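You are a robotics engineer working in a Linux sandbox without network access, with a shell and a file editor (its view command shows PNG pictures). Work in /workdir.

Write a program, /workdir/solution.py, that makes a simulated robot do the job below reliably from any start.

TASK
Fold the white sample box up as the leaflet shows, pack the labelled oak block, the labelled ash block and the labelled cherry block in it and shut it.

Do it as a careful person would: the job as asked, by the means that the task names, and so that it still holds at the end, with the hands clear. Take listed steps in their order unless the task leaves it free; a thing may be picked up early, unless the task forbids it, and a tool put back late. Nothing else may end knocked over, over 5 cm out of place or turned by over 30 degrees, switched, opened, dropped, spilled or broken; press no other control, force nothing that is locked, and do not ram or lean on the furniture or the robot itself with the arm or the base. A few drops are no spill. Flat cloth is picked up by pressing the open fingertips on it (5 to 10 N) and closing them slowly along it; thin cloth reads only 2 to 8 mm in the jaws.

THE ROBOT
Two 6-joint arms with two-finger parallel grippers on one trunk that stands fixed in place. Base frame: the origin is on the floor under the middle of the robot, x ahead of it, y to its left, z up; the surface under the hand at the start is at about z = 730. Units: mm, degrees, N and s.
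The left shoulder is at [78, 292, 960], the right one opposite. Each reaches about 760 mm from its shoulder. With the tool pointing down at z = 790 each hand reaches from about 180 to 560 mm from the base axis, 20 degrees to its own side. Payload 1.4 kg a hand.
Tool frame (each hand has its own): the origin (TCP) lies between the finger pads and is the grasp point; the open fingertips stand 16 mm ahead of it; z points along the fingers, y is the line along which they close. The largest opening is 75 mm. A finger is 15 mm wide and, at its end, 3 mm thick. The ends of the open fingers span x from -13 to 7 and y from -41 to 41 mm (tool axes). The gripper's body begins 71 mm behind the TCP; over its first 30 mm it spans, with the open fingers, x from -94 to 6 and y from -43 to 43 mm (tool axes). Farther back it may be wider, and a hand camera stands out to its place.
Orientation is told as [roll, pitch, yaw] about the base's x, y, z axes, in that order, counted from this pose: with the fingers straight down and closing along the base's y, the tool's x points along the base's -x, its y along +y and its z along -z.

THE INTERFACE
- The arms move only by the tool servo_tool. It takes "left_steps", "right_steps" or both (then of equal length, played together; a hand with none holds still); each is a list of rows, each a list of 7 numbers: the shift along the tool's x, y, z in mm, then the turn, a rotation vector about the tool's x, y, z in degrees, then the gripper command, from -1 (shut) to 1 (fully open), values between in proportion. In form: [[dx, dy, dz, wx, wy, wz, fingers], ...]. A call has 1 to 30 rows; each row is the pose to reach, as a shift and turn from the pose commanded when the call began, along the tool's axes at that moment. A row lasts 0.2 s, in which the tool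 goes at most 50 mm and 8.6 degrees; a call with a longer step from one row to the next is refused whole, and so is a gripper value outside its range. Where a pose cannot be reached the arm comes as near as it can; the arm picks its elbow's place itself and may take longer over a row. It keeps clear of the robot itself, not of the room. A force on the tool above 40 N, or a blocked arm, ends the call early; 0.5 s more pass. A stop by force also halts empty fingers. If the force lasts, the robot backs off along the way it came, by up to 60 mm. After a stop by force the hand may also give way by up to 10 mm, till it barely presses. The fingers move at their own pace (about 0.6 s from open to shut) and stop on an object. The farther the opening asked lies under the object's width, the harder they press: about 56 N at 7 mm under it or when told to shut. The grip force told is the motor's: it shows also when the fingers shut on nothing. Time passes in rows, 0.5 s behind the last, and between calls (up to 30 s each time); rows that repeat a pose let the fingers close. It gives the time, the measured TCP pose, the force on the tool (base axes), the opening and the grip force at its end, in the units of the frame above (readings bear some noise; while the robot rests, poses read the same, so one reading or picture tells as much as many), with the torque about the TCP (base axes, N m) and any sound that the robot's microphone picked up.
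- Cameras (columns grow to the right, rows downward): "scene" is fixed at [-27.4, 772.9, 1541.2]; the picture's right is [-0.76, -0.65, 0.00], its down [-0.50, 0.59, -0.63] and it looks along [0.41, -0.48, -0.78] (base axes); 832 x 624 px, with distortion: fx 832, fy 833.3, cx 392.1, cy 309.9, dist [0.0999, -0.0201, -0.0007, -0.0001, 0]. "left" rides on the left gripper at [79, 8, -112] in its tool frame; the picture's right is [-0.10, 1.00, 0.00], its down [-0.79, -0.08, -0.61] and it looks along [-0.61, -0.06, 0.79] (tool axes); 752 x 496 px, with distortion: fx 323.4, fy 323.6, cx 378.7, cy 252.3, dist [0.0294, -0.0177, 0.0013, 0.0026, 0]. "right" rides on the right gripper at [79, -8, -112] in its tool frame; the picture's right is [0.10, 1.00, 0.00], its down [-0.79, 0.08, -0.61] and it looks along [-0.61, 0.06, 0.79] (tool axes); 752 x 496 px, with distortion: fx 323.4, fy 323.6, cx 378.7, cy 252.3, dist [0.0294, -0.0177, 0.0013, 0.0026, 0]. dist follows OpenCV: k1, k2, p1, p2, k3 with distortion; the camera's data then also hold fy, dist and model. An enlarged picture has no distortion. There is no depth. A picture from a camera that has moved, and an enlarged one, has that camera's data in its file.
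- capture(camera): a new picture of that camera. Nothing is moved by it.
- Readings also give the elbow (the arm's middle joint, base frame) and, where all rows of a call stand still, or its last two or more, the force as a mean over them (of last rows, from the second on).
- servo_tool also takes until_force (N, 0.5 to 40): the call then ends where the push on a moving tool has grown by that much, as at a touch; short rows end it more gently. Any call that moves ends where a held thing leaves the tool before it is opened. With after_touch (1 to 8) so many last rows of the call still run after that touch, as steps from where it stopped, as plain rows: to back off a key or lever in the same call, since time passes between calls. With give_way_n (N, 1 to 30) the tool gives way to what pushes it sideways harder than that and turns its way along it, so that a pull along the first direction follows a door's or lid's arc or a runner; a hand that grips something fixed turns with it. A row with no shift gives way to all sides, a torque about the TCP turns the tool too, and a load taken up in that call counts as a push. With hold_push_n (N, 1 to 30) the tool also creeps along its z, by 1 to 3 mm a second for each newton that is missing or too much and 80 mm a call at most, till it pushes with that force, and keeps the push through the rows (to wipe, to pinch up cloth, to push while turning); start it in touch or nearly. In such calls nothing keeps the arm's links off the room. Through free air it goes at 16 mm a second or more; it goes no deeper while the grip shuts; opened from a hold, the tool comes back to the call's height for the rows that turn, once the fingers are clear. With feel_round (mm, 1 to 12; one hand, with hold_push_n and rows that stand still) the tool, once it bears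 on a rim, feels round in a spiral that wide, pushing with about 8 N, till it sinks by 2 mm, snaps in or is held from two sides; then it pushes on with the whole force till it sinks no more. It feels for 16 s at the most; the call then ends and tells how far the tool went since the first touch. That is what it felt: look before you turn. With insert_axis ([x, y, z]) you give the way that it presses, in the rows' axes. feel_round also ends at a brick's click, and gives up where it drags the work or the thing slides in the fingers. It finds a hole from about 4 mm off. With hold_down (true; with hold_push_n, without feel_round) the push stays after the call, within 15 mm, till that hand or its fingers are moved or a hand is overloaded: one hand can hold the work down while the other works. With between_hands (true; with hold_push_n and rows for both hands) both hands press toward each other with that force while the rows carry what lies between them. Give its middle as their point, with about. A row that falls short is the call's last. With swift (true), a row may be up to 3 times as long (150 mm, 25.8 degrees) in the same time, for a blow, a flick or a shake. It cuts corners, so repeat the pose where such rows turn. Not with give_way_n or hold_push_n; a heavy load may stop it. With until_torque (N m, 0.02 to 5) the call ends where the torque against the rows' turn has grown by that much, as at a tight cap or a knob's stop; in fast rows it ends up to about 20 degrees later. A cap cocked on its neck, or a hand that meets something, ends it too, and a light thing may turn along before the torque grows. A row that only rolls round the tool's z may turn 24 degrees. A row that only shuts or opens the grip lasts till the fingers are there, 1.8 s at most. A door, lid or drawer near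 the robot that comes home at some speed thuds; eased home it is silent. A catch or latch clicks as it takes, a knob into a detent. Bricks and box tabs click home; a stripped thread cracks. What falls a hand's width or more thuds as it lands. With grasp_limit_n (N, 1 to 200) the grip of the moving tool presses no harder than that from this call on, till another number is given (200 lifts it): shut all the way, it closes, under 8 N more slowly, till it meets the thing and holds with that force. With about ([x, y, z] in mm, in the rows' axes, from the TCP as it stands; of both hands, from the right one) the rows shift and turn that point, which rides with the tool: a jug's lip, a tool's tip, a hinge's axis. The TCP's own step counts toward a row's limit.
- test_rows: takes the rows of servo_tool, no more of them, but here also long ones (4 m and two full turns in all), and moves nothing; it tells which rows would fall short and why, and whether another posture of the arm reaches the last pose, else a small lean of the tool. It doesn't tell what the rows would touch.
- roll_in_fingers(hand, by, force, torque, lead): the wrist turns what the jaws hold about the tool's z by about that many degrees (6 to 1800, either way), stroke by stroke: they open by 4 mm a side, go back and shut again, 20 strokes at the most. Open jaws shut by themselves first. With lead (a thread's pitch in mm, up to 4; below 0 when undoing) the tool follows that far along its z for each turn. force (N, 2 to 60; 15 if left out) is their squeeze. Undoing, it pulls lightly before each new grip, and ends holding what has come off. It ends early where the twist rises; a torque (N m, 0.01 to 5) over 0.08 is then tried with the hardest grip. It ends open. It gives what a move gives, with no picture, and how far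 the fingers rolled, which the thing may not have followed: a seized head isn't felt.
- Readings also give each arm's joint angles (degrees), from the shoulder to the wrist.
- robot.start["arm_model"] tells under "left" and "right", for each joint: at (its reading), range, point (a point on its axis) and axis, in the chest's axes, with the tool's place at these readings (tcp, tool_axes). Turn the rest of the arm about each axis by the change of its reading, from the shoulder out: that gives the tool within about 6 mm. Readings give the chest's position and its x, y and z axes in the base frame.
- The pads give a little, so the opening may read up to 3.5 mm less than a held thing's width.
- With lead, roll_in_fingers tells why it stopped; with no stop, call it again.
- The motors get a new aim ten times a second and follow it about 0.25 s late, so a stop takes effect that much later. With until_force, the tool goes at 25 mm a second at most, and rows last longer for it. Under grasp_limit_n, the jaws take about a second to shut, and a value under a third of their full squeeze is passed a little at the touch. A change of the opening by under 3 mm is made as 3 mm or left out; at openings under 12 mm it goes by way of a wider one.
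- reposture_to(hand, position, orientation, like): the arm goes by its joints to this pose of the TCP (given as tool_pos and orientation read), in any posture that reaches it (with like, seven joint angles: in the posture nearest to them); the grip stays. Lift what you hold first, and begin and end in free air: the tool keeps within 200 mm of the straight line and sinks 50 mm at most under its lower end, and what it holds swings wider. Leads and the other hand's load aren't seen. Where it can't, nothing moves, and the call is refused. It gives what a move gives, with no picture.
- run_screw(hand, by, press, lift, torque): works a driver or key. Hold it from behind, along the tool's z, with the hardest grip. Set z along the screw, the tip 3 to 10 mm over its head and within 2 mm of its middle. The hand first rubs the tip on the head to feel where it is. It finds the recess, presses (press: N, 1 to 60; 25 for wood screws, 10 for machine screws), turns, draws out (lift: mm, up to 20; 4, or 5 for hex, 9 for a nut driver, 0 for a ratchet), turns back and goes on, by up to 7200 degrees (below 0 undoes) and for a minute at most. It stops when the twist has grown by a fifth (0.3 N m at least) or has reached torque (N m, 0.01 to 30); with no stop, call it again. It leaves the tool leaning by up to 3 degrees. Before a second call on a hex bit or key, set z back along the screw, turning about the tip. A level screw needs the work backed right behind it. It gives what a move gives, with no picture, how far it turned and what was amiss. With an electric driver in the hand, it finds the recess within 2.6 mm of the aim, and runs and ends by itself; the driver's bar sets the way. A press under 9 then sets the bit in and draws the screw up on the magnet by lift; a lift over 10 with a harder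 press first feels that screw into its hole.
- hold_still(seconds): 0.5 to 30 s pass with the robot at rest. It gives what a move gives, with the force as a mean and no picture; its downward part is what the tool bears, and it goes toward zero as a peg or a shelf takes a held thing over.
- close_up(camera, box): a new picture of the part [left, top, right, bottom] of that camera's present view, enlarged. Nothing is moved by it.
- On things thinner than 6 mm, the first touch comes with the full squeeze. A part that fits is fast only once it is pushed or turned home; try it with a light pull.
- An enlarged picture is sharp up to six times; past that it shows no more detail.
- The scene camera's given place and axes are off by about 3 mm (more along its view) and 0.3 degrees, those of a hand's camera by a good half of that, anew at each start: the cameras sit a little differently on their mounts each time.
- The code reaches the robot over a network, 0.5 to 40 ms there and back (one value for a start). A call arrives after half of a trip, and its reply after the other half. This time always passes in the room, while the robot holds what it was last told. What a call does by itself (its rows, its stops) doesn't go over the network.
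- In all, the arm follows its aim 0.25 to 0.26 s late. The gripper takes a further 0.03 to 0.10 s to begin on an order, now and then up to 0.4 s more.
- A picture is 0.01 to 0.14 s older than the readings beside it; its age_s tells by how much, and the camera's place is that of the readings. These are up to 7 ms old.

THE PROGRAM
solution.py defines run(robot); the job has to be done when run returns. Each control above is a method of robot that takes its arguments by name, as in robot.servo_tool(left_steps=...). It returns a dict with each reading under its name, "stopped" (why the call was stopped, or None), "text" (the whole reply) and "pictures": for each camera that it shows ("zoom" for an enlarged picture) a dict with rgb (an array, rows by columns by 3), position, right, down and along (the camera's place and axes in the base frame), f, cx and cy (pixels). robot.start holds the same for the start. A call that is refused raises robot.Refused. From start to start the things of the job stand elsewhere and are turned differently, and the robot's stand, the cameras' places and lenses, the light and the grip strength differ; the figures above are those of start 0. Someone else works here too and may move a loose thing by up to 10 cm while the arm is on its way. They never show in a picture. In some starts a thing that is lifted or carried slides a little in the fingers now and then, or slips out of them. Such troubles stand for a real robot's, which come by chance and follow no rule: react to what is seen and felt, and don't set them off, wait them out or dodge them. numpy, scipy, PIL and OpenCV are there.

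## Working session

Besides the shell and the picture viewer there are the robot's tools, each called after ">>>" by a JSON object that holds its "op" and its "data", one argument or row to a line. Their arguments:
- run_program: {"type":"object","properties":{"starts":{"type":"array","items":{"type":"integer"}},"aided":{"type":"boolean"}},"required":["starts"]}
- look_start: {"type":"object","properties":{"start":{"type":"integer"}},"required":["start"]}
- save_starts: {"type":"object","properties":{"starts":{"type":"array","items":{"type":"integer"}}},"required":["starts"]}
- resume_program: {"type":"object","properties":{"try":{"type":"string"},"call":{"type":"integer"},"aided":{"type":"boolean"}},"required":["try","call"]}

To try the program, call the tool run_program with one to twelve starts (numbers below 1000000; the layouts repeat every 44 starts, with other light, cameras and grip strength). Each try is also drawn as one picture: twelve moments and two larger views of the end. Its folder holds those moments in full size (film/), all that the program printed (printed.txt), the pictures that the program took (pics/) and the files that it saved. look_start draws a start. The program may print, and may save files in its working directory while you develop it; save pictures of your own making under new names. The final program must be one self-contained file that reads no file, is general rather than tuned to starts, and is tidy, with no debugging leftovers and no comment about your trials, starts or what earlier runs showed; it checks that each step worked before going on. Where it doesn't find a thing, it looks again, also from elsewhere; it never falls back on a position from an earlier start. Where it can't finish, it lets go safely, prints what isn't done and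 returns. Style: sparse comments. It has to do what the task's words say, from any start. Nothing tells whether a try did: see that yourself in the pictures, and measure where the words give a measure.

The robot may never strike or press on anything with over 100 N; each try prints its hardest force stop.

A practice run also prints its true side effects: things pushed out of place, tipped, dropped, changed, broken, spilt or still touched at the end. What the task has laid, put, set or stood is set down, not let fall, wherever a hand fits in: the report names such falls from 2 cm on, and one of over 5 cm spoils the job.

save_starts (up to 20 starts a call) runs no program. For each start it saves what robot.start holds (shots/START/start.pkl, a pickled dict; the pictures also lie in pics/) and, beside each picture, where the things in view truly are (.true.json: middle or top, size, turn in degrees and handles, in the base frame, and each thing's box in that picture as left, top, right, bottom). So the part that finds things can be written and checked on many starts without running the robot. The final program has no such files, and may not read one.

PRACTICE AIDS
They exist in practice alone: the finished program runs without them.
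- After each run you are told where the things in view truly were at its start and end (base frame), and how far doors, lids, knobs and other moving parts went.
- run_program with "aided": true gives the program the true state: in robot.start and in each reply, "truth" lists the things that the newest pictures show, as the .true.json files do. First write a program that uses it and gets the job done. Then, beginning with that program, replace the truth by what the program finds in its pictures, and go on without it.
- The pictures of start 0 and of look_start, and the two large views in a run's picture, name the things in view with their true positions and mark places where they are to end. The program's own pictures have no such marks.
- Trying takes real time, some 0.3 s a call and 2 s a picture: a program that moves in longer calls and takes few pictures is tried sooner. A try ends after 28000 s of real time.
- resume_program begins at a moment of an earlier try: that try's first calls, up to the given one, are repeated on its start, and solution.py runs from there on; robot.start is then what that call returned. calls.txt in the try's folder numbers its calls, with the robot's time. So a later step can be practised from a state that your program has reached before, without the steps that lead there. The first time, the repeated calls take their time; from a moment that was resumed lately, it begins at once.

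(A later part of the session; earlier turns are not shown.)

```bash
cd /workdir && cat src/core.py src/model.py
```

```text
"""Folds the sample box, packs the three blocks in it and shuts it."""
import re
from collections import namedtuple

import cv2
import numpy as np
from scipy.ndimage import map_coordinates
from scipy.optimize import least_squares
from scipy.spatial.distance import cdist

TABLE = 730.0
UP = np.array([0.0, 0.0, 1.0])
NONE = np.zeros(3)


class Trouble(Exception):
    """A step that could not be done."""


class NoWay(Trouble):
    """No clear way was found."""


# ---------------------------------------------------------------- geometry

def vec(*values):
    return np.array(values, float)


def unit(v):
    return np.asarray(v, float) / np.linalg.norm(v)


def rv(degrees):
    return cv2.Rodrigues(np.radians(np.asarray(degrees, float)))[0]


def turn_of(R):
    w = vec(R[2, 1] - R[1, 2], R[0, 2] - R[2, 0], R[1, 0] - R[0, 1]) / 2
    sine, cosine = np.linalg.norm(w), (np.trace(R) - 1) / 2
    if cosine < -0.99:
        return np.degrees(cv2.Rodrigues(np.ascontiguousarray(R))[0].ravel())
    return np.degrees(w * (np.arctan2(sine, cosine) / sine if sine > 1e-9 else 1.0))


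def T(R=np.eye(3), p=NONE):
    M = np.eye(4)
    M[:3, :3] = R
    M[:3, 3] = p
    return M


def inv(M):
    return T(M[:3, :3].T, -M[:3, :3].T @ M[:3, 3])


def apply(M, points):
    return np.asarray(points, float) @ M[:3, :3].T + M[:3, 3]


def about(point, degrees):
    R = rv(degrees)
    return T(R, point - R @ point)


def squared(R):
    U, _, V = np.linalg.svd(R)
    return U @ V


def blend(A, B, share):
    R = A[:3, :3] @ rv(turn_of(A[:3, :3].T @ B[:3, :3]) * share)
    return T(R, A[:3, 3] + (B[:3, 3] - A[:3, 3]) * share)


def gap(A, B):
    return np.linalg.norm(B[:3, 3] - A[:3, 3]), np.linalg.norm(turn_of(A[:3, :3].T @ B[:3, :3]))


def flat_pose(x, y, yaw, z=TABLE):
    return T(rv([0, 0, yaw]), [x, y, z])


def yaw_of(M):
    return np.degrees(np.arctan2(M[1, 0], M[0, 0]))


def wrap(angle, period=360.0):
    return (angle + period / 2) % period - period / 2


def cos(degrees):
    return np.cos(np.radians(degrees))


def sin(degrees):
    return np.sin(np.radians(degrees))


# ---------------------------------------------------------------- the arms

DOWN = np.diag([-1.0, 1.0, -1.0])
TIP = vec(1.5, 0, 16)
JOINTS = [0, 1, 3, 4, 5, 6]
STIFFNESS = np.radians([80, 80, 80, 10, 10, 10])  # N m per degree
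FRICTION = vec(0.25, 1.0, 0.6, 0.5, 0.48, 0.42)  # degrees of lag
GIVE = 0.16  # mm per N that the readings don't show

# A pose of the tool, the force it is to exert at the tool point `at`, and its opening.
Aim = namedtuple('Aim', 'pose force at opening', defaults=(NONE, TIP, None))


def stacked(aims):
    return Aim(*(np.array(column, float) for column in zip(*aims)))


def moved(frame, aim):
    return aim._replace(pose=frame @ aim.pose, force=aim.force @ frame[:3, :3].T)


def lifted(aim, height):
    return aim._replace(pose=T(p=UP * height) @ aim.pose, force=NONE)


def pressing(aim, press, sideways=NONE):
    return aim._replace(pose=T(p=-UP * GIVE * press) @ aim.pose, force=sideways - press * UP)


def placed(point, R, at=TIP):
    return T(R, np.asarray(point, float) - R @ at)


def leaning(heading, lean):
    """Fingers level with each other, pointing down and by `lean` toward the heading."""
    return rv([0, 0, heading]) @ rv([0, -lean, 0]) @ DOWN


def sole(lean):
    return vec(1.5 + 5.5 * np.clip(lean / 5, -1, 1), 0, 16)


class Kinematics:
    def __init__(self, model, chest):
        self.axes = np.array([unit(a) for a in np.array(model['axis'])[JOINTS]])
        self.points = p = np.array(model['point'])[JOINTS] + chest
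        self.zero = np.array(model['at'])[JOINTS]
        self.limits = np.array(model['range'], float)[JOINTS]
        self.tool = T(squared(np.array(model['tool_axes']).T), np.array(model['tcp']) + chest)
        wrist = p[5] + self.axes[5] * ((p[4] - p[5]) @ self.axes[5])
        self.wrist = apply(inv(self.tool), wrist)
        self.lengths = np.linalg.norm([p[2] - p[1], p[3] - p[2], wrist - p[3]], axis=1)
        self.neck = np.linalg.norm((p[1] - p[0])[:2])
        shapes = self.shape(self.pose(self.zero + np.eye(7, 6, -1)))[0]
        self.signs = np.sign(np.diag(shapes[1:] - shapes[0]))
        self.origin = self.zero - self.signs * shapes[0]

    def chain(self, q):
        """The tool's pose, and each joint's axis and a point on it; q may hold many postures."""
        M, axes, points = np.broadcast_to(np.eye(4), q.shape[:-1] + (4, 4)), [], []
        for axis, point, angle in zip(self.axes, self.points, (q - self.zero).T):
            axes.append(M[..., :3, :3] @ axis)
            points.append(M[..., :3, :3] @ point + M[..., :3, 3])
            K = np.zeros((4, 4))
            K[:3] = np.c_[np.cross(np.eye(3), axis), np.cross(point, axis)]
            M = M @ (np.eye(4) + np.multiply.outer(sin(angle), K) + np.multiply.outer(1 - cos(angle), K @ K))
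        return M @ self.tool, np.stack(axes, -2), np.stack(points, -2)

    def pose(self, q):
        return self.chain(q)[0]

    def torques(self, q, force, at):
        M, axes, points = self.chain(q)
        point = (M[..., :3, :3] @ at[..., None])[..., 0] + M[..., :3, 3]
        return (np.cross(axes, point[..., None, :] - points) * force[..., None, :]).sum(-1) / 1000

    def shape(self, poses):
        """For many poses at once: the links' angles, the reach left, and shoulder, elbow and wrist points."""
        upper, fore, hand = self.lengths
        x, z = poses[:, :3, 0], poses[:, :3, 2]
        wrist = poses[:, :3, :3] @ self.wrist + poses[:, :3, 3]
        heading = np.arctan2(*(wrist - self.points[0])[:, 1::-1].T)
        out = np.c_[np.cos(heading), np.sin(heading), 0 * heading]

        def ray(rise):
            return out * np.cos(rise)[:, None] + UP * np.sin(rise)[:, None]
        shoulder = vec(*self.points[0][:2], self.points[1][2]) + self.neck * out
        pitch = np.arctan2((z * out).sum(1), -z[:, 2]) - np.pi / 2
        knuckle = wrist - hand * ray(pitch)
        d = knuckle - shoulder
        span = np.linalg.norm(d, axis=1)
        rise = np.arctan2(d[:, 2], (d * out).sum(1)) + np.arccos(
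            np.clip((upper ** 2 + span ** 2 - fore ** 2) / (2 * upper * span), -1, 1))
        bend = np.arccos(np.clip((span ** 2 - upper ** 2 - fore ** 2) / (2 * upper * fore), -1, 1))
        across = ray(pitch + np.pi / 2)
        sway = np.arcsin(np.clip((z * np.cross(UP, out)).sum(1), -1, 1))
        roll = np.arctan2((np.cross(x, across) * z).sum(1), -(x * across).sum(1))
        angles = np.degrees(np.c_[heading, rise, bend, rise - bend - pitch, sway, roll])
        return angles, upper + fore - span, (shoulder, shoulder + upper * ray(rise), knuckle, wrist, across)

    def inverse(self, poses):
        """Joint angles for each pose, and the degrees left to the nearest limit."""
        angles, reach, _ = self.shape(poses)
        q = self.origin + self.signs * angles
        slack = np.minimum(q - self.limits[:, 0], self.limits[:, 1] - q).min(1)
        return q, np.minimum(slack, reach / 2 - 1)


class Arm:
    """Plans in true coordinates and makes up for joint offsets, friction and softness."""

    def __init__(self, cell, hand):
        start = cell.robot.start
        self.cell, self.hand = cell, hand
        self.kin = Kinematics(start['arm_model'][hand], vec(0, 0, round(start['chest position'][2])))
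        self.offset, self.bias, self.lag = np.zeros(6), vec(0, 0, -0.3, 0, 0, 0), FRICTION.copy()
        self.opening, self.adrift = self.read('opening'), False
        self.rest, self.brace = vec(-15, -5, 95, 70, 90, 0), None
        self.restart()

    def read(self, name):
        return self.cell.reply[f'{self.hand}_{name}']

    def joints(self):
        return np.array(self.read('joint angles'))[JOINTS]

    def read_pose(self):
        roll, pitch, yaw = self.read('orientation')
        return T(rv([0, 0, yaw]) @ rv([0, pitch, 0]) @ rv([roll, 0, 0]) @ DOWN, self.read('tool_pos'))

    def restart(self):
        self.sent, self.q = self.read_pose(), self.joints()
        self.side, self.torque, self.force = np.zeros(6), np.zeros(6), NONE

    def pose(self):
        return self.kin.pose(self.joints() + self.offset)

    def goal(self):
        return self.kin.pose(self.q + self.offset)

    def command(self, q, torque):
        self.side = np.clip(self.side + (q - self.q) / 0.05, -1, 1)
        self.q, self.torque = q, torque
        row = {self: (self.kin.pose(q + self.bias + self.lag * self.side + torque / STIFFNESS), self.opening)}
        if self.brace:
            arm, hold = self.brace
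            row.update(arm.command(arm.q, arm.kin.torques(arm.q, hold.force - self.force * (0.5, 0.5, 0), hold.at)))
        return row

    def solve(self, pose):
        (q,), (slack,) = self.kin.inverse(pose[None])
        if slack < -4:
            raise Trouble('a pose is out of the %s arm\'s reach' % self.hand)
        return q - self.offset

    def row(self, aim):
        q, self.force = self.solve(aim.pose), aim.force
        return self.command(q, self.kin.torques(q, aim.force, aim.at))

    def move(self, *aims, step=30.0, turn=6.0, hold=0, ease=False, **options):
        """Goes through the aims in straight lines."""
        rows = []
        for aim in aims:
            self.solve(aim.pose)
        for aim in aims:
            A, B, torque, force = self.goal() @ T(p=aim.at), aim.pose @ T(p=aim.at), self.torque, self.force
            change = np.abs(self.kin.torques(self.q, aim.force, aim.at) - torque).max()
            count = int(np.ceil(max(*np.divide(gap(A, B), (step, turn)), change / 0.7, 1.0) - 0.01))
            self.opening = self.opening if aim.opening is None else aim.opening
            shares = np.arange(1, count + 1) / count
            if ease and aim is aims[-1]:
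                shares = np.r_[shares[:-1], 1 - vec(0.45, 0.15, 0.03, 0) / count]
            for share in shares:
                q = self.kin.inverse((blend(A, B, share) @ T(p=-aim.at))[None])[0][0] - self.offset
                self.force = force + share * (aim.force - force)
                rows.append(self.command(q, torque + share * (self.kin.torques(q, aim.force, aim.at) - torque)))
        self.send(rows + rows[-1:] * hold, **options)

    def follow(self, aims, limit=8.0, gain=0.7, **options):
        """Goes from aim to aim against a load, adding what force it takes to stay on the way."""
        extra = NONE
        for aim in aims:
            self.move(aim._replace(force=aim.force + extra), **options)
            levers = self.kin.torques(self.q, np.eye(3), aim.at)
            give = levers / STIFFNESS @ levers.T * np.radians(1000) + GIVE * np.eye(3)
            extra = extra + gain * np.linalg.solve(give, apply(aim.pose, aim.at) - apply(self.pose(), aim.at))
            extra = extra * min(1, limit / np.linalg.norm(extra))
            show(self.cell, self, 'follow %s' % (extra @ self.cell.box[:3, :3]), aim.at); self.cell.spy(self)  #D

    def swing(self, *stops, pace=7.0):
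        rows = []
        for q in stops:
            start = self.q
            count = int(np.ceil(max(np.abs((q - start) / [0.8, 0.8, 1, 1, 1, 1.2]).max() / pace, 1)))
            rows += [self.command(start + (q - start) * (i + 1) / count, np.zeros(6)) for i in range(count)]
        self.send(rows)

    def grip(self, opening, hold=0, **options):
        self.opening = opening
        self.send([self.command(self.q, self.torque)] * (1 + hold), **options)

    def settle(self, within=1.5):
        """In free air, corrects what the readings say is left of the way."""
        for _ in range(2):
            shift, turn = gap(self.pose() @ T(p=TIP), self.goal() @ T(p=TIP))
            if shift < within and turn < 0.4 * within:
                return
            error = np.clip(self.q - self.joints(), -1.2, 1.2)
            before = self.bias + self.lag * self.side
            self.side = np.where(np.abs(error) > 0.25, np.sign(error), self.side)
            self.bias = np.clip(self.bias + 0.5 * error, -1.2, 1.2)
            after = self.bias + self.lag * self.side
            self.send([{self: (self.kin.pose(self.q + before + (after - before) * share), self.opening)}
                       for share in (0.55, 0.8, 0.93, 1.0)])

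    def send(self, rows, **options):
        """Each row tells the pose to command and the opening, for this arm and for one that braces it."""
        steps, last = [], {arm: arm.sent for arm in rows[0]}
        for row in rows:
            count = int(max(max(np.divide(gap(last[arm], row[arm][0]), (49.0, 8.4))) for arm in row)) + 1
            steps += [{arm: (blend(last[arm], pose, (i + 1) / count), opening) for arm, (pose, opening) in row.items()}
                      for i in range(count)]
            last = {arm: row[arm][0] for arm in row}
        for first in range(0, len(steps), 30):
            tables = {}
            for arm in last:
                back, table = inv(arm.sent), tables.setdefault(arm.hand + '_steps', [])
                for arm.sent, opening in (step[arm] for step in steps[first:first + 30]):
                    D = back @ arm.sent
                    table.append([float(x) for x in (*D[:3, 3], *turn_of(D[:3, :3]), opening / 37.5 - 1)])
            reply = self.cell.reply = self.cell.robot.servo_tool(**tables, **options)
            short = [float(mm) + 4 * float(degrees)
                     for mm, degrees in re.findall(r'short by ([\d.]+) mm and ([\d.]+) degrees', reply['text'])]
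            for arm in last:
                arm.adrift |= bool(short or reply['stopped'])
            if reply['stopped'] or max(short, default=0) > 12:
                for arm in last:
                    arm.restart()
                raise Trouble('the %s arm was stopped' % self.hand)

    def anchor(self):
        """In free air after a stop: commands a known pose, from which the rows count again."""
        R = self.sent[:3, :3] @ DOWN
        angles = np.degrees([np.arctan2(R[2, 1], R[2, 2]), -np.arcsin(R[2, 0]), np.arctan2(R[1, 0], R[0, 0])])
        self.cell.reply = self.cell.robot.reposture_to(hand=self.hand, position=self.sent[:3, 3].tolist(),
                                                       orientation=angles.tolist(), like=list(self.read('joint angles')))
        self.adrift = False

# ---------------------------------------------------------------- the blank
# Box axes: u across the box, v from its front toward the lid, w up from the table.

CARD = 3.0


def mirrored(points):
    return points + [(-u, v) for u, v in points[::-1]]


def make_panels():
    """name: (parent, point on the crease, crease axis, outline, outline edges that are creases)"""
    panels = {
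        'base': (None, None, None, mirrored([(96.5, -86.5), (96.5, 86.5)]), range(4)),
        'front': ('base', (0, -86.5), (-1, 0), mirrored([(97.5, -134.7), (97.5, -86.5)]), (1, 3)),
        'top': ('front', (0, -134.7), (-1, 0), mirrored([(93.2, -141.4), (93.2, -134.7)]), (1, 3)),
        'inner': ('top', (0, -141.4), (-1, 0),
                  mirrored([(35.0, -186.0), (37.0, -189.2), (68.2, -189.2), (70.2, -186.0), (90.3, -186.0),
                            (93.0, -141.4)]), (5,)),
        'back': ('base', (0, 86.5), (1, 0), mirrored([(96.2, 86.5), (96.2, 134.7)]), (1, 3)),
        'lid': ('back', (0, 134.7), (1, 0), mirrored([(92.2, 134.7), (92.2, 297.2)]), range(4)),
        'tuck': ('lid', (0, 297.2), (1, 0), mirrored([(86.7, 297.2), (75.3, 336.3)]), (3,)),
    }
    for tag, s in (('+', 1), ('-', -1)):
        def half(points):
            return [(s * u, v) for u, v in points]
        panels['side' + tag] = ('base', (s * 96.5, 0), (0, -s),
                                half([(96.5, -83.2), (143.5, -83.2), (143.5, 83.2), (96.5, 83.2)]), (0, 2, 3))
        panels['front ear' + tag] = ('side' + tag, (0, -83.2), (-1, 0),
                                     half([(99.6, -83.2), (99.6, -142.2), (131.8, -142.2), (141.8, -122.0),
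                                           (141.8, -83.2)]), (4,))
        panels['back ear' + tag] = ('side' + tag, (0, 83.2), (1, 0),
                                    half([(99.6, 83.2), (99.6, 138.3), (132.0, 138.3), (141.8, 118.3),
                                          (141.8, 83.2)]), (4,))
        panels['wing' + tag] = ('lid', (s * 92.2, 0), (0, -s),
                                half([(92.2, 140.7), (99.5, 142.0), (107.0, 147.3), (115.3, 156.5),
                                      (123.5, 169.3), (131.7, 185.3), (131.7, 274.5), (92.2, 290.2)]), (7,))
    return panels


PANELS = make_panels()
CREASES = [name for name in PANELS if name != 'base']
SLOTS = [[(s * 34.4, -77.2), (s * 70.8, -77.2), (s * 70.8, -81.7), (s * 34.4, -81.7)] for s in (1, -1)]


def panel_frames(angles):
    """For each panel, the motion that takes its place in the flat blank to its folded place."""
    frames = {'base': np.eye(4)}
    for name in CREASES:
        parent, point, axis = PANELS[name][:3]
        p = np.array([*point, CARD / 2])
        R = rv(np.array([*axis, 0.0]) * angles.get(name, 0.0))
        frames[name] = frames[parent] @ T(R, p - R @ p)
    return frames


def edge_samples(spacing=5.0):
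    """Points on the cut edges of the flat blank, their outward normals and their panels."""
    points, normals, owners = [], [], []
    outlines = [(name, p[3], p[4], 1) for name, p in PANELS.items()] + [('base', s, (1, 3), -1) for s in SLOTS]
    for name, outline, creases, sense in outlines:
        a = np.array(outline, float)
        b = np.roll(a, -1, 0)
        sense *= np.sign(np.sum(a[:, 0] * b[:, 1] - a[:, 1] * b[:, 0]))
        for i, (p, q) in enumerate(zip(a, b)):
            length = np.linalg.norm(q - p)
            if i in creases or length < 6:
                continue
            n = max(1, int(length / spacing))
            for t in (np.arange(n) + 1) / (n + 1):
                points.append(p + t * (q - p))
                normals.append(sense * np.array([q[1] - p[1], p[0] - q[0]]) / length)
                owners.append(name)
    return np.array(points), np.array(normals), np.array(owners)


EDGE_POINTS, EDGE_NORMALS, EDGE_OWNERS = edge_samples()


def face_samples(spacing=12.0):
    samples = {}
    for name, panel in PANELS.items():
        outline = np.array(panel[3], np.float32)
        low, high = outline.min(0), outline.max(0)
        u, v = (np.linspace(a, b, int((b - a) / spacing) + 2) for a, b in zip(low, high))
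        samples[name] = np.array([(x, y, CARD / 2) for x in u for y in v
                                  if cv2.pointPolygonTest(outline, (float(x), float(y)), True) > -2])
    return samples


FACE_POINTS = face_samples()


def card_points(angles, names=PANELS, above=8.0):
    """Points of the panels that stand up from the table, in box axes."""
    frames = panel_frames(angles)
    points = np.concatenate([apply(frames[name], FACE_POINTS[name]) for name in names])
    return np.r_[points[points[:, 2] > above], [(0, 0, -500)]]
```

```bash
cd /workdir && cat src/plan.py src/place.py
```

```text
# ---------------------------------------------------------------- keeping clear

# Balls in tool axes (x, y, z, radius); a finger's y counts outward from its pad.
FINGER = np.array([(1.5, 1, 10, 6), (-3, 3, -3, 9), (-3, 4, -20, 11), (-22, 4, -14, 9), (-5, 9, -42, 14),
                   (-42, 7, -36, 13), (-30, 12, -56, 15), (-66, 10, -52, 13), (-89, 14, -64, 15), (-44, 12, -74, 15)])
HOUSING = np.array([(x, y, -75, 22) for x in (-10, -44, -78) for y in (-24, 24)]
                   + [(-44, 0, z, 33) for z in (-112, -145, -175)]
                   + [(5, 0, -122, 13), (32, 0, -122, 12), (58, 0, -122, 12), (87, 0, -123, 19)])
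HAND = np.r_[FINGER, FINGER * vec(1, -1, 1, 1), HOUSING][:, :3]
SPREAD = np.outer(np.repeat([0.5, -0.5, 0], [len(FINGER), len(FINGER), len(HOUSING)]), [0, 1, 0])
RADII = np.r_[FINGER[:, 3], FINGER[:, 3], HOUSING[:, 3], 34, 36, 36, 44, 42, 42, 42, 42, 46, 42, 42]
TIPS = [0, 1, len(FINGER), len(FINGER) + 1]
PLATFORM = vec(-300, -440, 795), vec(175, 440, 868)


def balls(arm, poses, opening):
    """Centres of the balls that cover the arm, for each pose."""
    own = HAND + np.multiply.outer(opening, SPREAD)
    shoulder, elbow, knuckle, wrist, across = arm.kin.shape(poses)[2]
    links = ([wrist + 74 * across, (2 * wrist + knuckle) / 3 + 66 * across, (2 * wrist + knuckle) / 3 - 10 * across]
             + [knuckle + (elbow - knuckle) * k for k in np.linspace(0, 1, 6)]
             + [elbow + (shoulder - elbow) * k for k in (0.25, 0.5)])
    return np.concatenate([own @ poses[:, :3, :3].transpose(0, 2, 1) + poses[:, None, :3, 3], np.stack(links, 1)], 1)


def outside(points, low, high):
    d = np.maximum(low - points, points - high)
    return np.linalg.norm(np.maximum(d, 0), axis=-1) + np.minimum(d.max(-1), 0)


def apart(centres, points, radii=0.0):
    """For each set of balls, its distance from the points."""
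    return ((cdist(centres.reshape(-1, 3), points) - radii).min(1).reshape(len(centres), -1) - RADII).min(1)


def body_room(arm, centres):
    """How far the balls are from the robot's platform, and the hand from its own shoulder and upper arm."""
    hand, shoulder = centres[:, :len(HAND)], arm.kin.points[0] * (1, 1, 0)
    own = np.concatenate([centres[:, -2:], np.broadcast_to(shoulder + np.outer((890, 960), UP), (len(centres), 2, 3))], 1)
    near = np.linalg.norm(hand[:, :, None] - own[:, None], axis=-1) - RADII[:len(HAND), None] - (42, 42, 58, 70)
    return np.minimum((outside(centres, *PLATFORM) - RADII).min(1), near.min((1, 2)))


def room(cell, arm, poses, opening):
    """For each pose, how far the arm is from its limits and from the fixed things."""
    centres = balls(arm, poses, opening)
    margins = [2 * arm.kin.inverse(poses)[1], body_room(arm, centres),
               np.delete(centres[..., 2] - RADII - TABLE, TIPS, 1).min(1) * 3]
    for frame, low, high in cell.obstacles.values():
        margins.append((outside(apply(inv(frame), centres), low, high) - RADII).min(1))
    return np.min(margins, 0)


def loaded(cell, arm, aims):
    """Room for the stacked aims and for the poses commanded to exert their forces, and how far those lead."""
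    q = arm.kin.inverse(aims.pose)[0] - arm.offset
    led = arm.kin.pose(q + arm.kin.torques(q, aims.force, aims.at) / STIFFNESS)
    centres = balls(arm, led, aims.opening)
    margin = np.min([room(cell, arm, aims.pose, aims.opening), 4 * arm.kin.inverse(led)[1] + 4, body_room(arm, centres)], 0)
    return margin, centres, np.linalg.norm(led[:, :3, 3] - aims.pose[:, :3, 3], axis=1)


def backed(pose, distance):
    return pose @ T(p=-UP * distance)


def raised(pose, height):
    return T(p=UP * max(0.0, TABLE + height - apply(pose, TIP)[2])) @ pose


def way_room(cell, arm, stops):
    """The least room on a way that goes by the joints from stop to stop."""
    q = np.concatenate([np.linspace(a, b, int(np.abs(b - a).max() / 3) + 2)[1:] for a, b in zip(stops, stops[1:])])
    poses, other = arm.kin.pose(q + arm.offset), cell.other(arm)
    centres = balls(arm, poses, arm.opening)
    return min(room(cell, arm, poses, arm.opening).min(), apart(centres, cell.card()).min(),
               apart(centres, balls(other, other.pose()[None], other.opening)[0], RADII).min() - 8)


def travel(cell, arm, pose):
    """Through the air to the pose, by the shortest way that is clear."""
    def joints(M):
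        (q,), (slack,) = arm.kin.inverse(M[None])
        return q - arm.offset if slack > -1 else None
    if arm.adrift:
        arm.anchor()
    here, end = arm.goal(), joints(pose)
    if end is None:
        raise Trouble('a pose is out of reach')
    ways = [[arm.q, end]]
    for height in (90, 140, 200):
        for a, b in ((raised(here, height), raised(pose, height)),
                     (backed(here, height - 50), backed(pose, height - 50))):
            stops = [q for q in (joints(a), joints(b)) if q is not None]
            ways += [[arm.q, *stops, end]]
    plain, dice = ways[1:], np.random.default_rng(0)
    for i in range(150):
        way = plain[i % len(plain)]
        middle = (way[1] + way[-2] + arm.rest * i / 75) / (2 + i / 75) + dice.normal(0, 8 + i / 8, 6)
        if np.all(np.abs(middle - arm.kin.limits.mean(1)) < np.ptp(arm.kin.limits, axis=1) / 2 - 4):
            ways.append([way[0], way[1], middle, way[-2], way[-1]])
    enough = min(16.0, way_room(cell, arm, [end, end]) - 2, way_room(cell, arm, [arm.q, arm.q]) - 2)
    margins = []
    for i, way in enumerate(ways):
        margins.append(way_room(cell, arm, way))
        if max(margins) >= enough - i / 25:
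            break
    if max(margins) < min(enough - 5, 0):
        raise NoWay('there is no clear way for the %s arm' % arm.hand)
    arm.swing(*ways[int(np.argmax(margins))][1:])


def park(cell, arm):
    if np.abs(arm.q - arm.rest).max() > 3:
        travel(cell, arm, arm.kin.pose(arm.rest + arm.offset))


def bring(cell, arm, aim):
    """To the aim, with the other arm sent to rest if it is in the way."""
    arm.opening = aim.opening
    other = cell.other(arm)
    if apart(balls(arm, aim.pose[None], aim.opening), balls(other, other.pose()[None], other.opening)[0], RADII) < 20:
        park(cell, other)
    try:
        travel(cell, arm, aim.pose)
    except NoWay:
        park(cell, other)
        travel(cell, arm, aim.pose)

# ---------------------------------------------------------------- placing and holding the box

Choice = namedtuple('Choice', 'score work hold')
HOLD_WIDTH, LONGEST_LEAD = 30.0, 102.0


class Work:
    """One way for one hand to do a job on the box. Its aims are in box axes."""
    cost = 0.0

    def __init__(self, cell, arm):
        self.cell, self.arm, self.fix = cell, arm, np.eye(4)

    def strain(self, spots):
        """What it costs to have the box held at these spots."""
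        return 0.0

    def go(self, *aims, **options):
        self.arm.move(*[moved(self.cell.box @ self.fix, aim) for aim in aims], **options)

    def follow(self, *aims):
        self.arm.follow([moved(self.cell.box @ self.fix, aim) for aim in aims], step=8)

    def come(self, aim):
        bring(self.cell, self.arm, moved(self.cell.box, aim))

    def stand(self, aim, press, sideways=NONE):
        self.go(lifted(aim, 8), step=15, ease=True)
        self.arm.settle()
        self.go(lifted(aim, 0), *(pressing(aim, n) for n in (2, 4, 8) if n < press), pressing(aim, press, sideways), step=3)

    def touch(self, aim, press=7.0):
        """Stands on the aim and takes its height from what is felt."""
        self.stand(aim, press)
        error = self.where(aim.at)[2] - apply(pressing(aim, press).pose, aim.at)[2]
        self.fix = T(p=UP * np.clip(error, -5, 5)) @ self.fix
        print('   touch', round(error, 1))  #D

    def step_off(self, aim, height):
        self.go(pressing(aim, 3), lifted(aim, 4), lifted(aim, height), step=15)

    def where(self, at):
        return apply(inv(self.cell.box @ self.fix) @ self.arm.pose(), at)


def footholds(spots, opening, leans=(-15, 0, 15, 25, 35, 42)):
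    return [Aim(placed((*spot, CARD), leaning(heading, lean), sole(lean)), NONE, sole(lean), opening)
            for spot in spots for heading in range(-180, 180, 15) for lean in leans]


def capped(margin):
    return np.minimum(margin, 25) + 0.05 * margin


class Job:
    """The ways of doing one job, with the spots on which the other hand may hold the box meanwhile."""

    def __init__(self, cell, works, moving=(), sweep=(), spots=(), press=18.0):
        self.cell, self.works, self.press = cell, works, press
        self.outlines = {arm: stacked([aim for work in works if work.arm is arm for aim in work.outline()])
                         for arm in {work.arm for work in works}}
        self.still = card_points(cell.angles, [name for name in PANELS if name not in moving])
        self.swept = np.concatenate([self.still] + [card_points({**cell.angles, **angles}, moving) for angles in sweep])
        self.holds = footholds(spots, HOLD_WIDTH)
        if self.holds:
            self.stack = stacked([pressing(hold, 1.0) for hold in self.holds])
            self.spots = np.array([apply(hold.pose, hold.at) for hold in self.holds])

    def rate_works(self, box):
        rated = []
        for arm, outline in self.outlines.items():
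            works = [work for work in self.works if work.arm is arm]
            aims = moved(box, outline)
            margin, led, _ = loaded(self.cell, arm, aims)
            centres = balls(arm, aims.pose, aims.opening)
            margin = margin.reshape(len(works), -1).min(1)
            for work, m, own, ahead in zip(works, margin, np.split(centres, len(works)), np.split(led, len(works))):
                if m > 0:
                    m = min(m, 3 * apart(own, apply(box, self.still)).min() + 10)
                rated.append((capped(m) - work.cost, work, own, ahead))
        return sorted(rated, key=lambda item: -item[0])

    def rate_holds(self, box, arm):
        aims = moved(box, self.stack._replace(force=self.stack.force * self.press))
        near = np.flatnonzero(arm.kin.inverse(aims.pose)[1] > 0)
        aims = Aim(*(column[near] for column in aims))
        press = self.press * np.minimum(1, LONGEST_LEAD / loaded(self.cell, arm, aims)[2])
        margin, led, _ = loaded(self.cell, arm, aims._replace(force=aims.force * press[:, None] / self.press))
        cost = 5 * np.arccos(-aims.pose[:, 2, 2].clip(-1, 1)) + 0.5 * (self.press - press)
        good = np.flatnonzero(margin > 0)
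        centres = balls(arm, aims.pose[good], HOLD_WIDTH)
        return near[good], margin[good], cost[good], press[good], centres, led[good]

    def rate(self, box, enough=-99.0):
        best, holds = Choice(enough, None, None), {}
        for score, work, own, ahead in self.rate_works(box)[:16]:
            if score <= best.score:
                break
            if not self.holds:
                return Choice(score, work, None)
            other = self.cell.other(work.arm)
            if other not in holds:
                holds[other] = self.rate_holds(box, other)
            index, margin, cost, press, centres, led = holds[other]
            if not len(index):
                continue
            points, radii = own.reshape(-1, 3), np.tile(RADII, len(own))
            margin = np.minimum(margin, apart(centres, points, radii) - 8)
            cost = cost + work.strain(self.spots[index])
            for i in np.argsort(cost - capped(margin))[:60]:
                if min(score, capped(margin[i]) - cost[i]) <= best.score:
                    break
                m = min(margin[i], 2 * apart(centres[i:i + 1], apply(box, self.swept))[0],
                        apart(np.array([led[i], centres[i]]), np.r_[points, ahead.reshape(-1, 3)], np.tile(radii, 2)).min() - 4)
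                if min(score, capped(m) - cost[i]) > best.score:
                    best = Choice(min(score, capped(m) - cost[i]), work, self.holds[index[i]]._replace(force=-UP * press[i]))
        return best


def fits(cell, box, points):
    """By how much the box at that place clears the leaflet and the board, and stays on the table."""
    points = apply(box, points)
    margins = [outside(apply(inv(frame), points), low, high).min() for frame, low, high in cell.obstacles.values()]
    return min(margins + [apply(box, (0, 50, 0))[0] - cell.table_edge - 50])


def better_place(cell, job, least):
    """The nearest place for the box where the job has room to spare."""
    points = card_points(cell.angles, above=-9)[:-1:3]
    here = vec(*cell.box[:2, 3], yaw_of(cell.box))
    yaws = range(-36, 37, 9) if standing(cell) else here[2:]
    grid = np.array([(x, y, yaw) for x in range(330, 520, 15) for y in range(0, 300, 25) for yaw in yaws], float)
    grid = grid[np.argsort(np.linalg.norm((grid - here) * (1, 0.6, 2.2), axis=1))]
    best, tried = (least, None), []
    for place in grid:
        box = flat_pose(*place)
        margin = fits(cell, box, points)
        if margin < 12 or any(np.abs((place - p) / (16, 26, 10)).max() < 1 and s < -25 for p, s in tried):
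            continue
        if min(fits(cell, blend(cell.box, box, share), points) for share in (0.33, 0.67)) < min(6, fits(cell, cell.box, points) - 3):
            continue
        score = job.rate(box).score
        tried.append((place, score))
        score = min(score, 1.3 * margin)
        if score > best[0]:
            best = (score, box)
        if best[1] is not None and best[0] > 21 - len(tried) / 12 or len(tried) > 200:
            break
    print('   searched', len(tried), round(best[0]), best[1] is not None and (best[1][:2, 3], round(yaw_of(best[1]))))  #D
    return best[1]


def standing(cell):
    return [name for name in ('side+', 'side-') if cell.angles[name] > 50]


def best_handle(cell, handles, goal, ignored=()):
    """Of the aims at which a hand could move the box, the one with most room all the way."""
    stack = stacked(handles)
    card = apply(cell.box, card_points(cell.angles, [name for name in PANELS if name not in ignored]))
    cost, options = 20 - 20 * np.abs(stack.pose[:, 2, 2]), []
    for arm in cell.arms.values():
        margin = np.min([loaded(cell, arm, moved(blend(cell.box, goal, share), stack))[0] for share in (0, 0.5, 1)], 0)
        best = np.argsort(cost - capped(margin))[:40]
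        clear = apart(balls(arm, cell.box @ stack.pose[best], stack.opening[best]), card)
        options += zip(capped(np.minimum(margin[best], 2 * clear)) - cost[best], [arm] * 40, best)
    score, arm, index = max(options, key=lambda option: option[0])
    return score, Work(cell, arm), handles[index]


def wall_handles(cell, name):
    side = np.sign(PANELS[name][1][0])
    return [Aim(placed((side * 96.5, v, 34), leaning(heading, lean), NONE), NONE, NONE, 44.0)
            for v in (-40, -20, 0, 20, 40) for heading in (90, -90) for lean in (-15, 0, 15, 30)]


def carry(cell, goal, sides=None):
    """Takes the box by a standing side and slides it to the goal, or as far toward it as a hand can."""
    for share in (1.0, 0.6, 0.3):
        end = blend(cell.box, goal, share)
        score, hand, grasp = max((best_handle(cell, wall_handles(cell, name), end, [name]) for name in sides or standing(cell)),
                                 key=lambda option: option[0])
        if score > 2:
            break
    else:
        return slide(cell, goal)
    park(cell, cell.other(hand.arm))
    hand.come(lifted(grasp, 45))
    hand.go(lifted(grasp, 25), grasp, step=15, ease=True)
    hand.arm.grip(1.0, grasp_limit_n=20)
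    print('   carry', hand.arm.hand, hand.arm.read('opening'), hand.arm.read('grasp_force'))  #D
    cell.box = end
    hand.go(grasp._replace(opening=1.0), step=15, turn=4, ease=True)
    hand.arm.settle()
    u = apply(grasp.pose, NONE)[0]
    upright = moved(about(vec(u, 0, 0), (0, -6 * np.sign(u), 0)), grasp)
    hand.go(upright._replace(opening=1.0), hold=1)
    hand.go(upright, hold=1)
    hand.go(lifted(grasp, 70), step=15)
    return hand.arm


def slide(cell, goal, press=8.0):
    """Shifts the box under two fingertips, which can't turn it."""
    way = goal[:3, 3] - cell.box[:3, 3]
    end = T(p=1.15 * way) @ cell.box
    holds = footholds([(0, 0), (0, 40), (0, -30)], 70, (0, 15, 25, 35))
    score, hand, hold = best_handle(cell, holds, end)
    if score < -3:
        raise Trouble('the box is out of reach')
    park(cell, cell.other(hand.arm))
    hand.come(lifted(hold, 30))
    hand.stand(hold, press)
    cell.box = end
    hand.go(pressing(hold, press, 0.35 * press * way / max(np.linalg.norm(way), 6) @ end[:3, :3]), step=12, hold=1)
    hand.step_off(hold, 60)
    cell.box = T(p=-0.15 * way) @ end
    return hand.arm


def arrange(cell, job, least=8.0):
    """How to do the job; the box is slid elsewhere first if the arms have too little room."""
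    for _ in range(4):
        choice = job.rate(cell.box)
        if choice.score >= least:
            break
        goal = better_place(cell, job, choice.score + 3)
        if goal is None:
            break
        cell.check((carry if standing(cell) else slide)(cell, goal))
    else:
        choice = job.rate(cell.box)
    if choice.score < -4:
        raise Trouble('the arms have no room at the box')
    tell(cell, choice)  #D
    return choice
```

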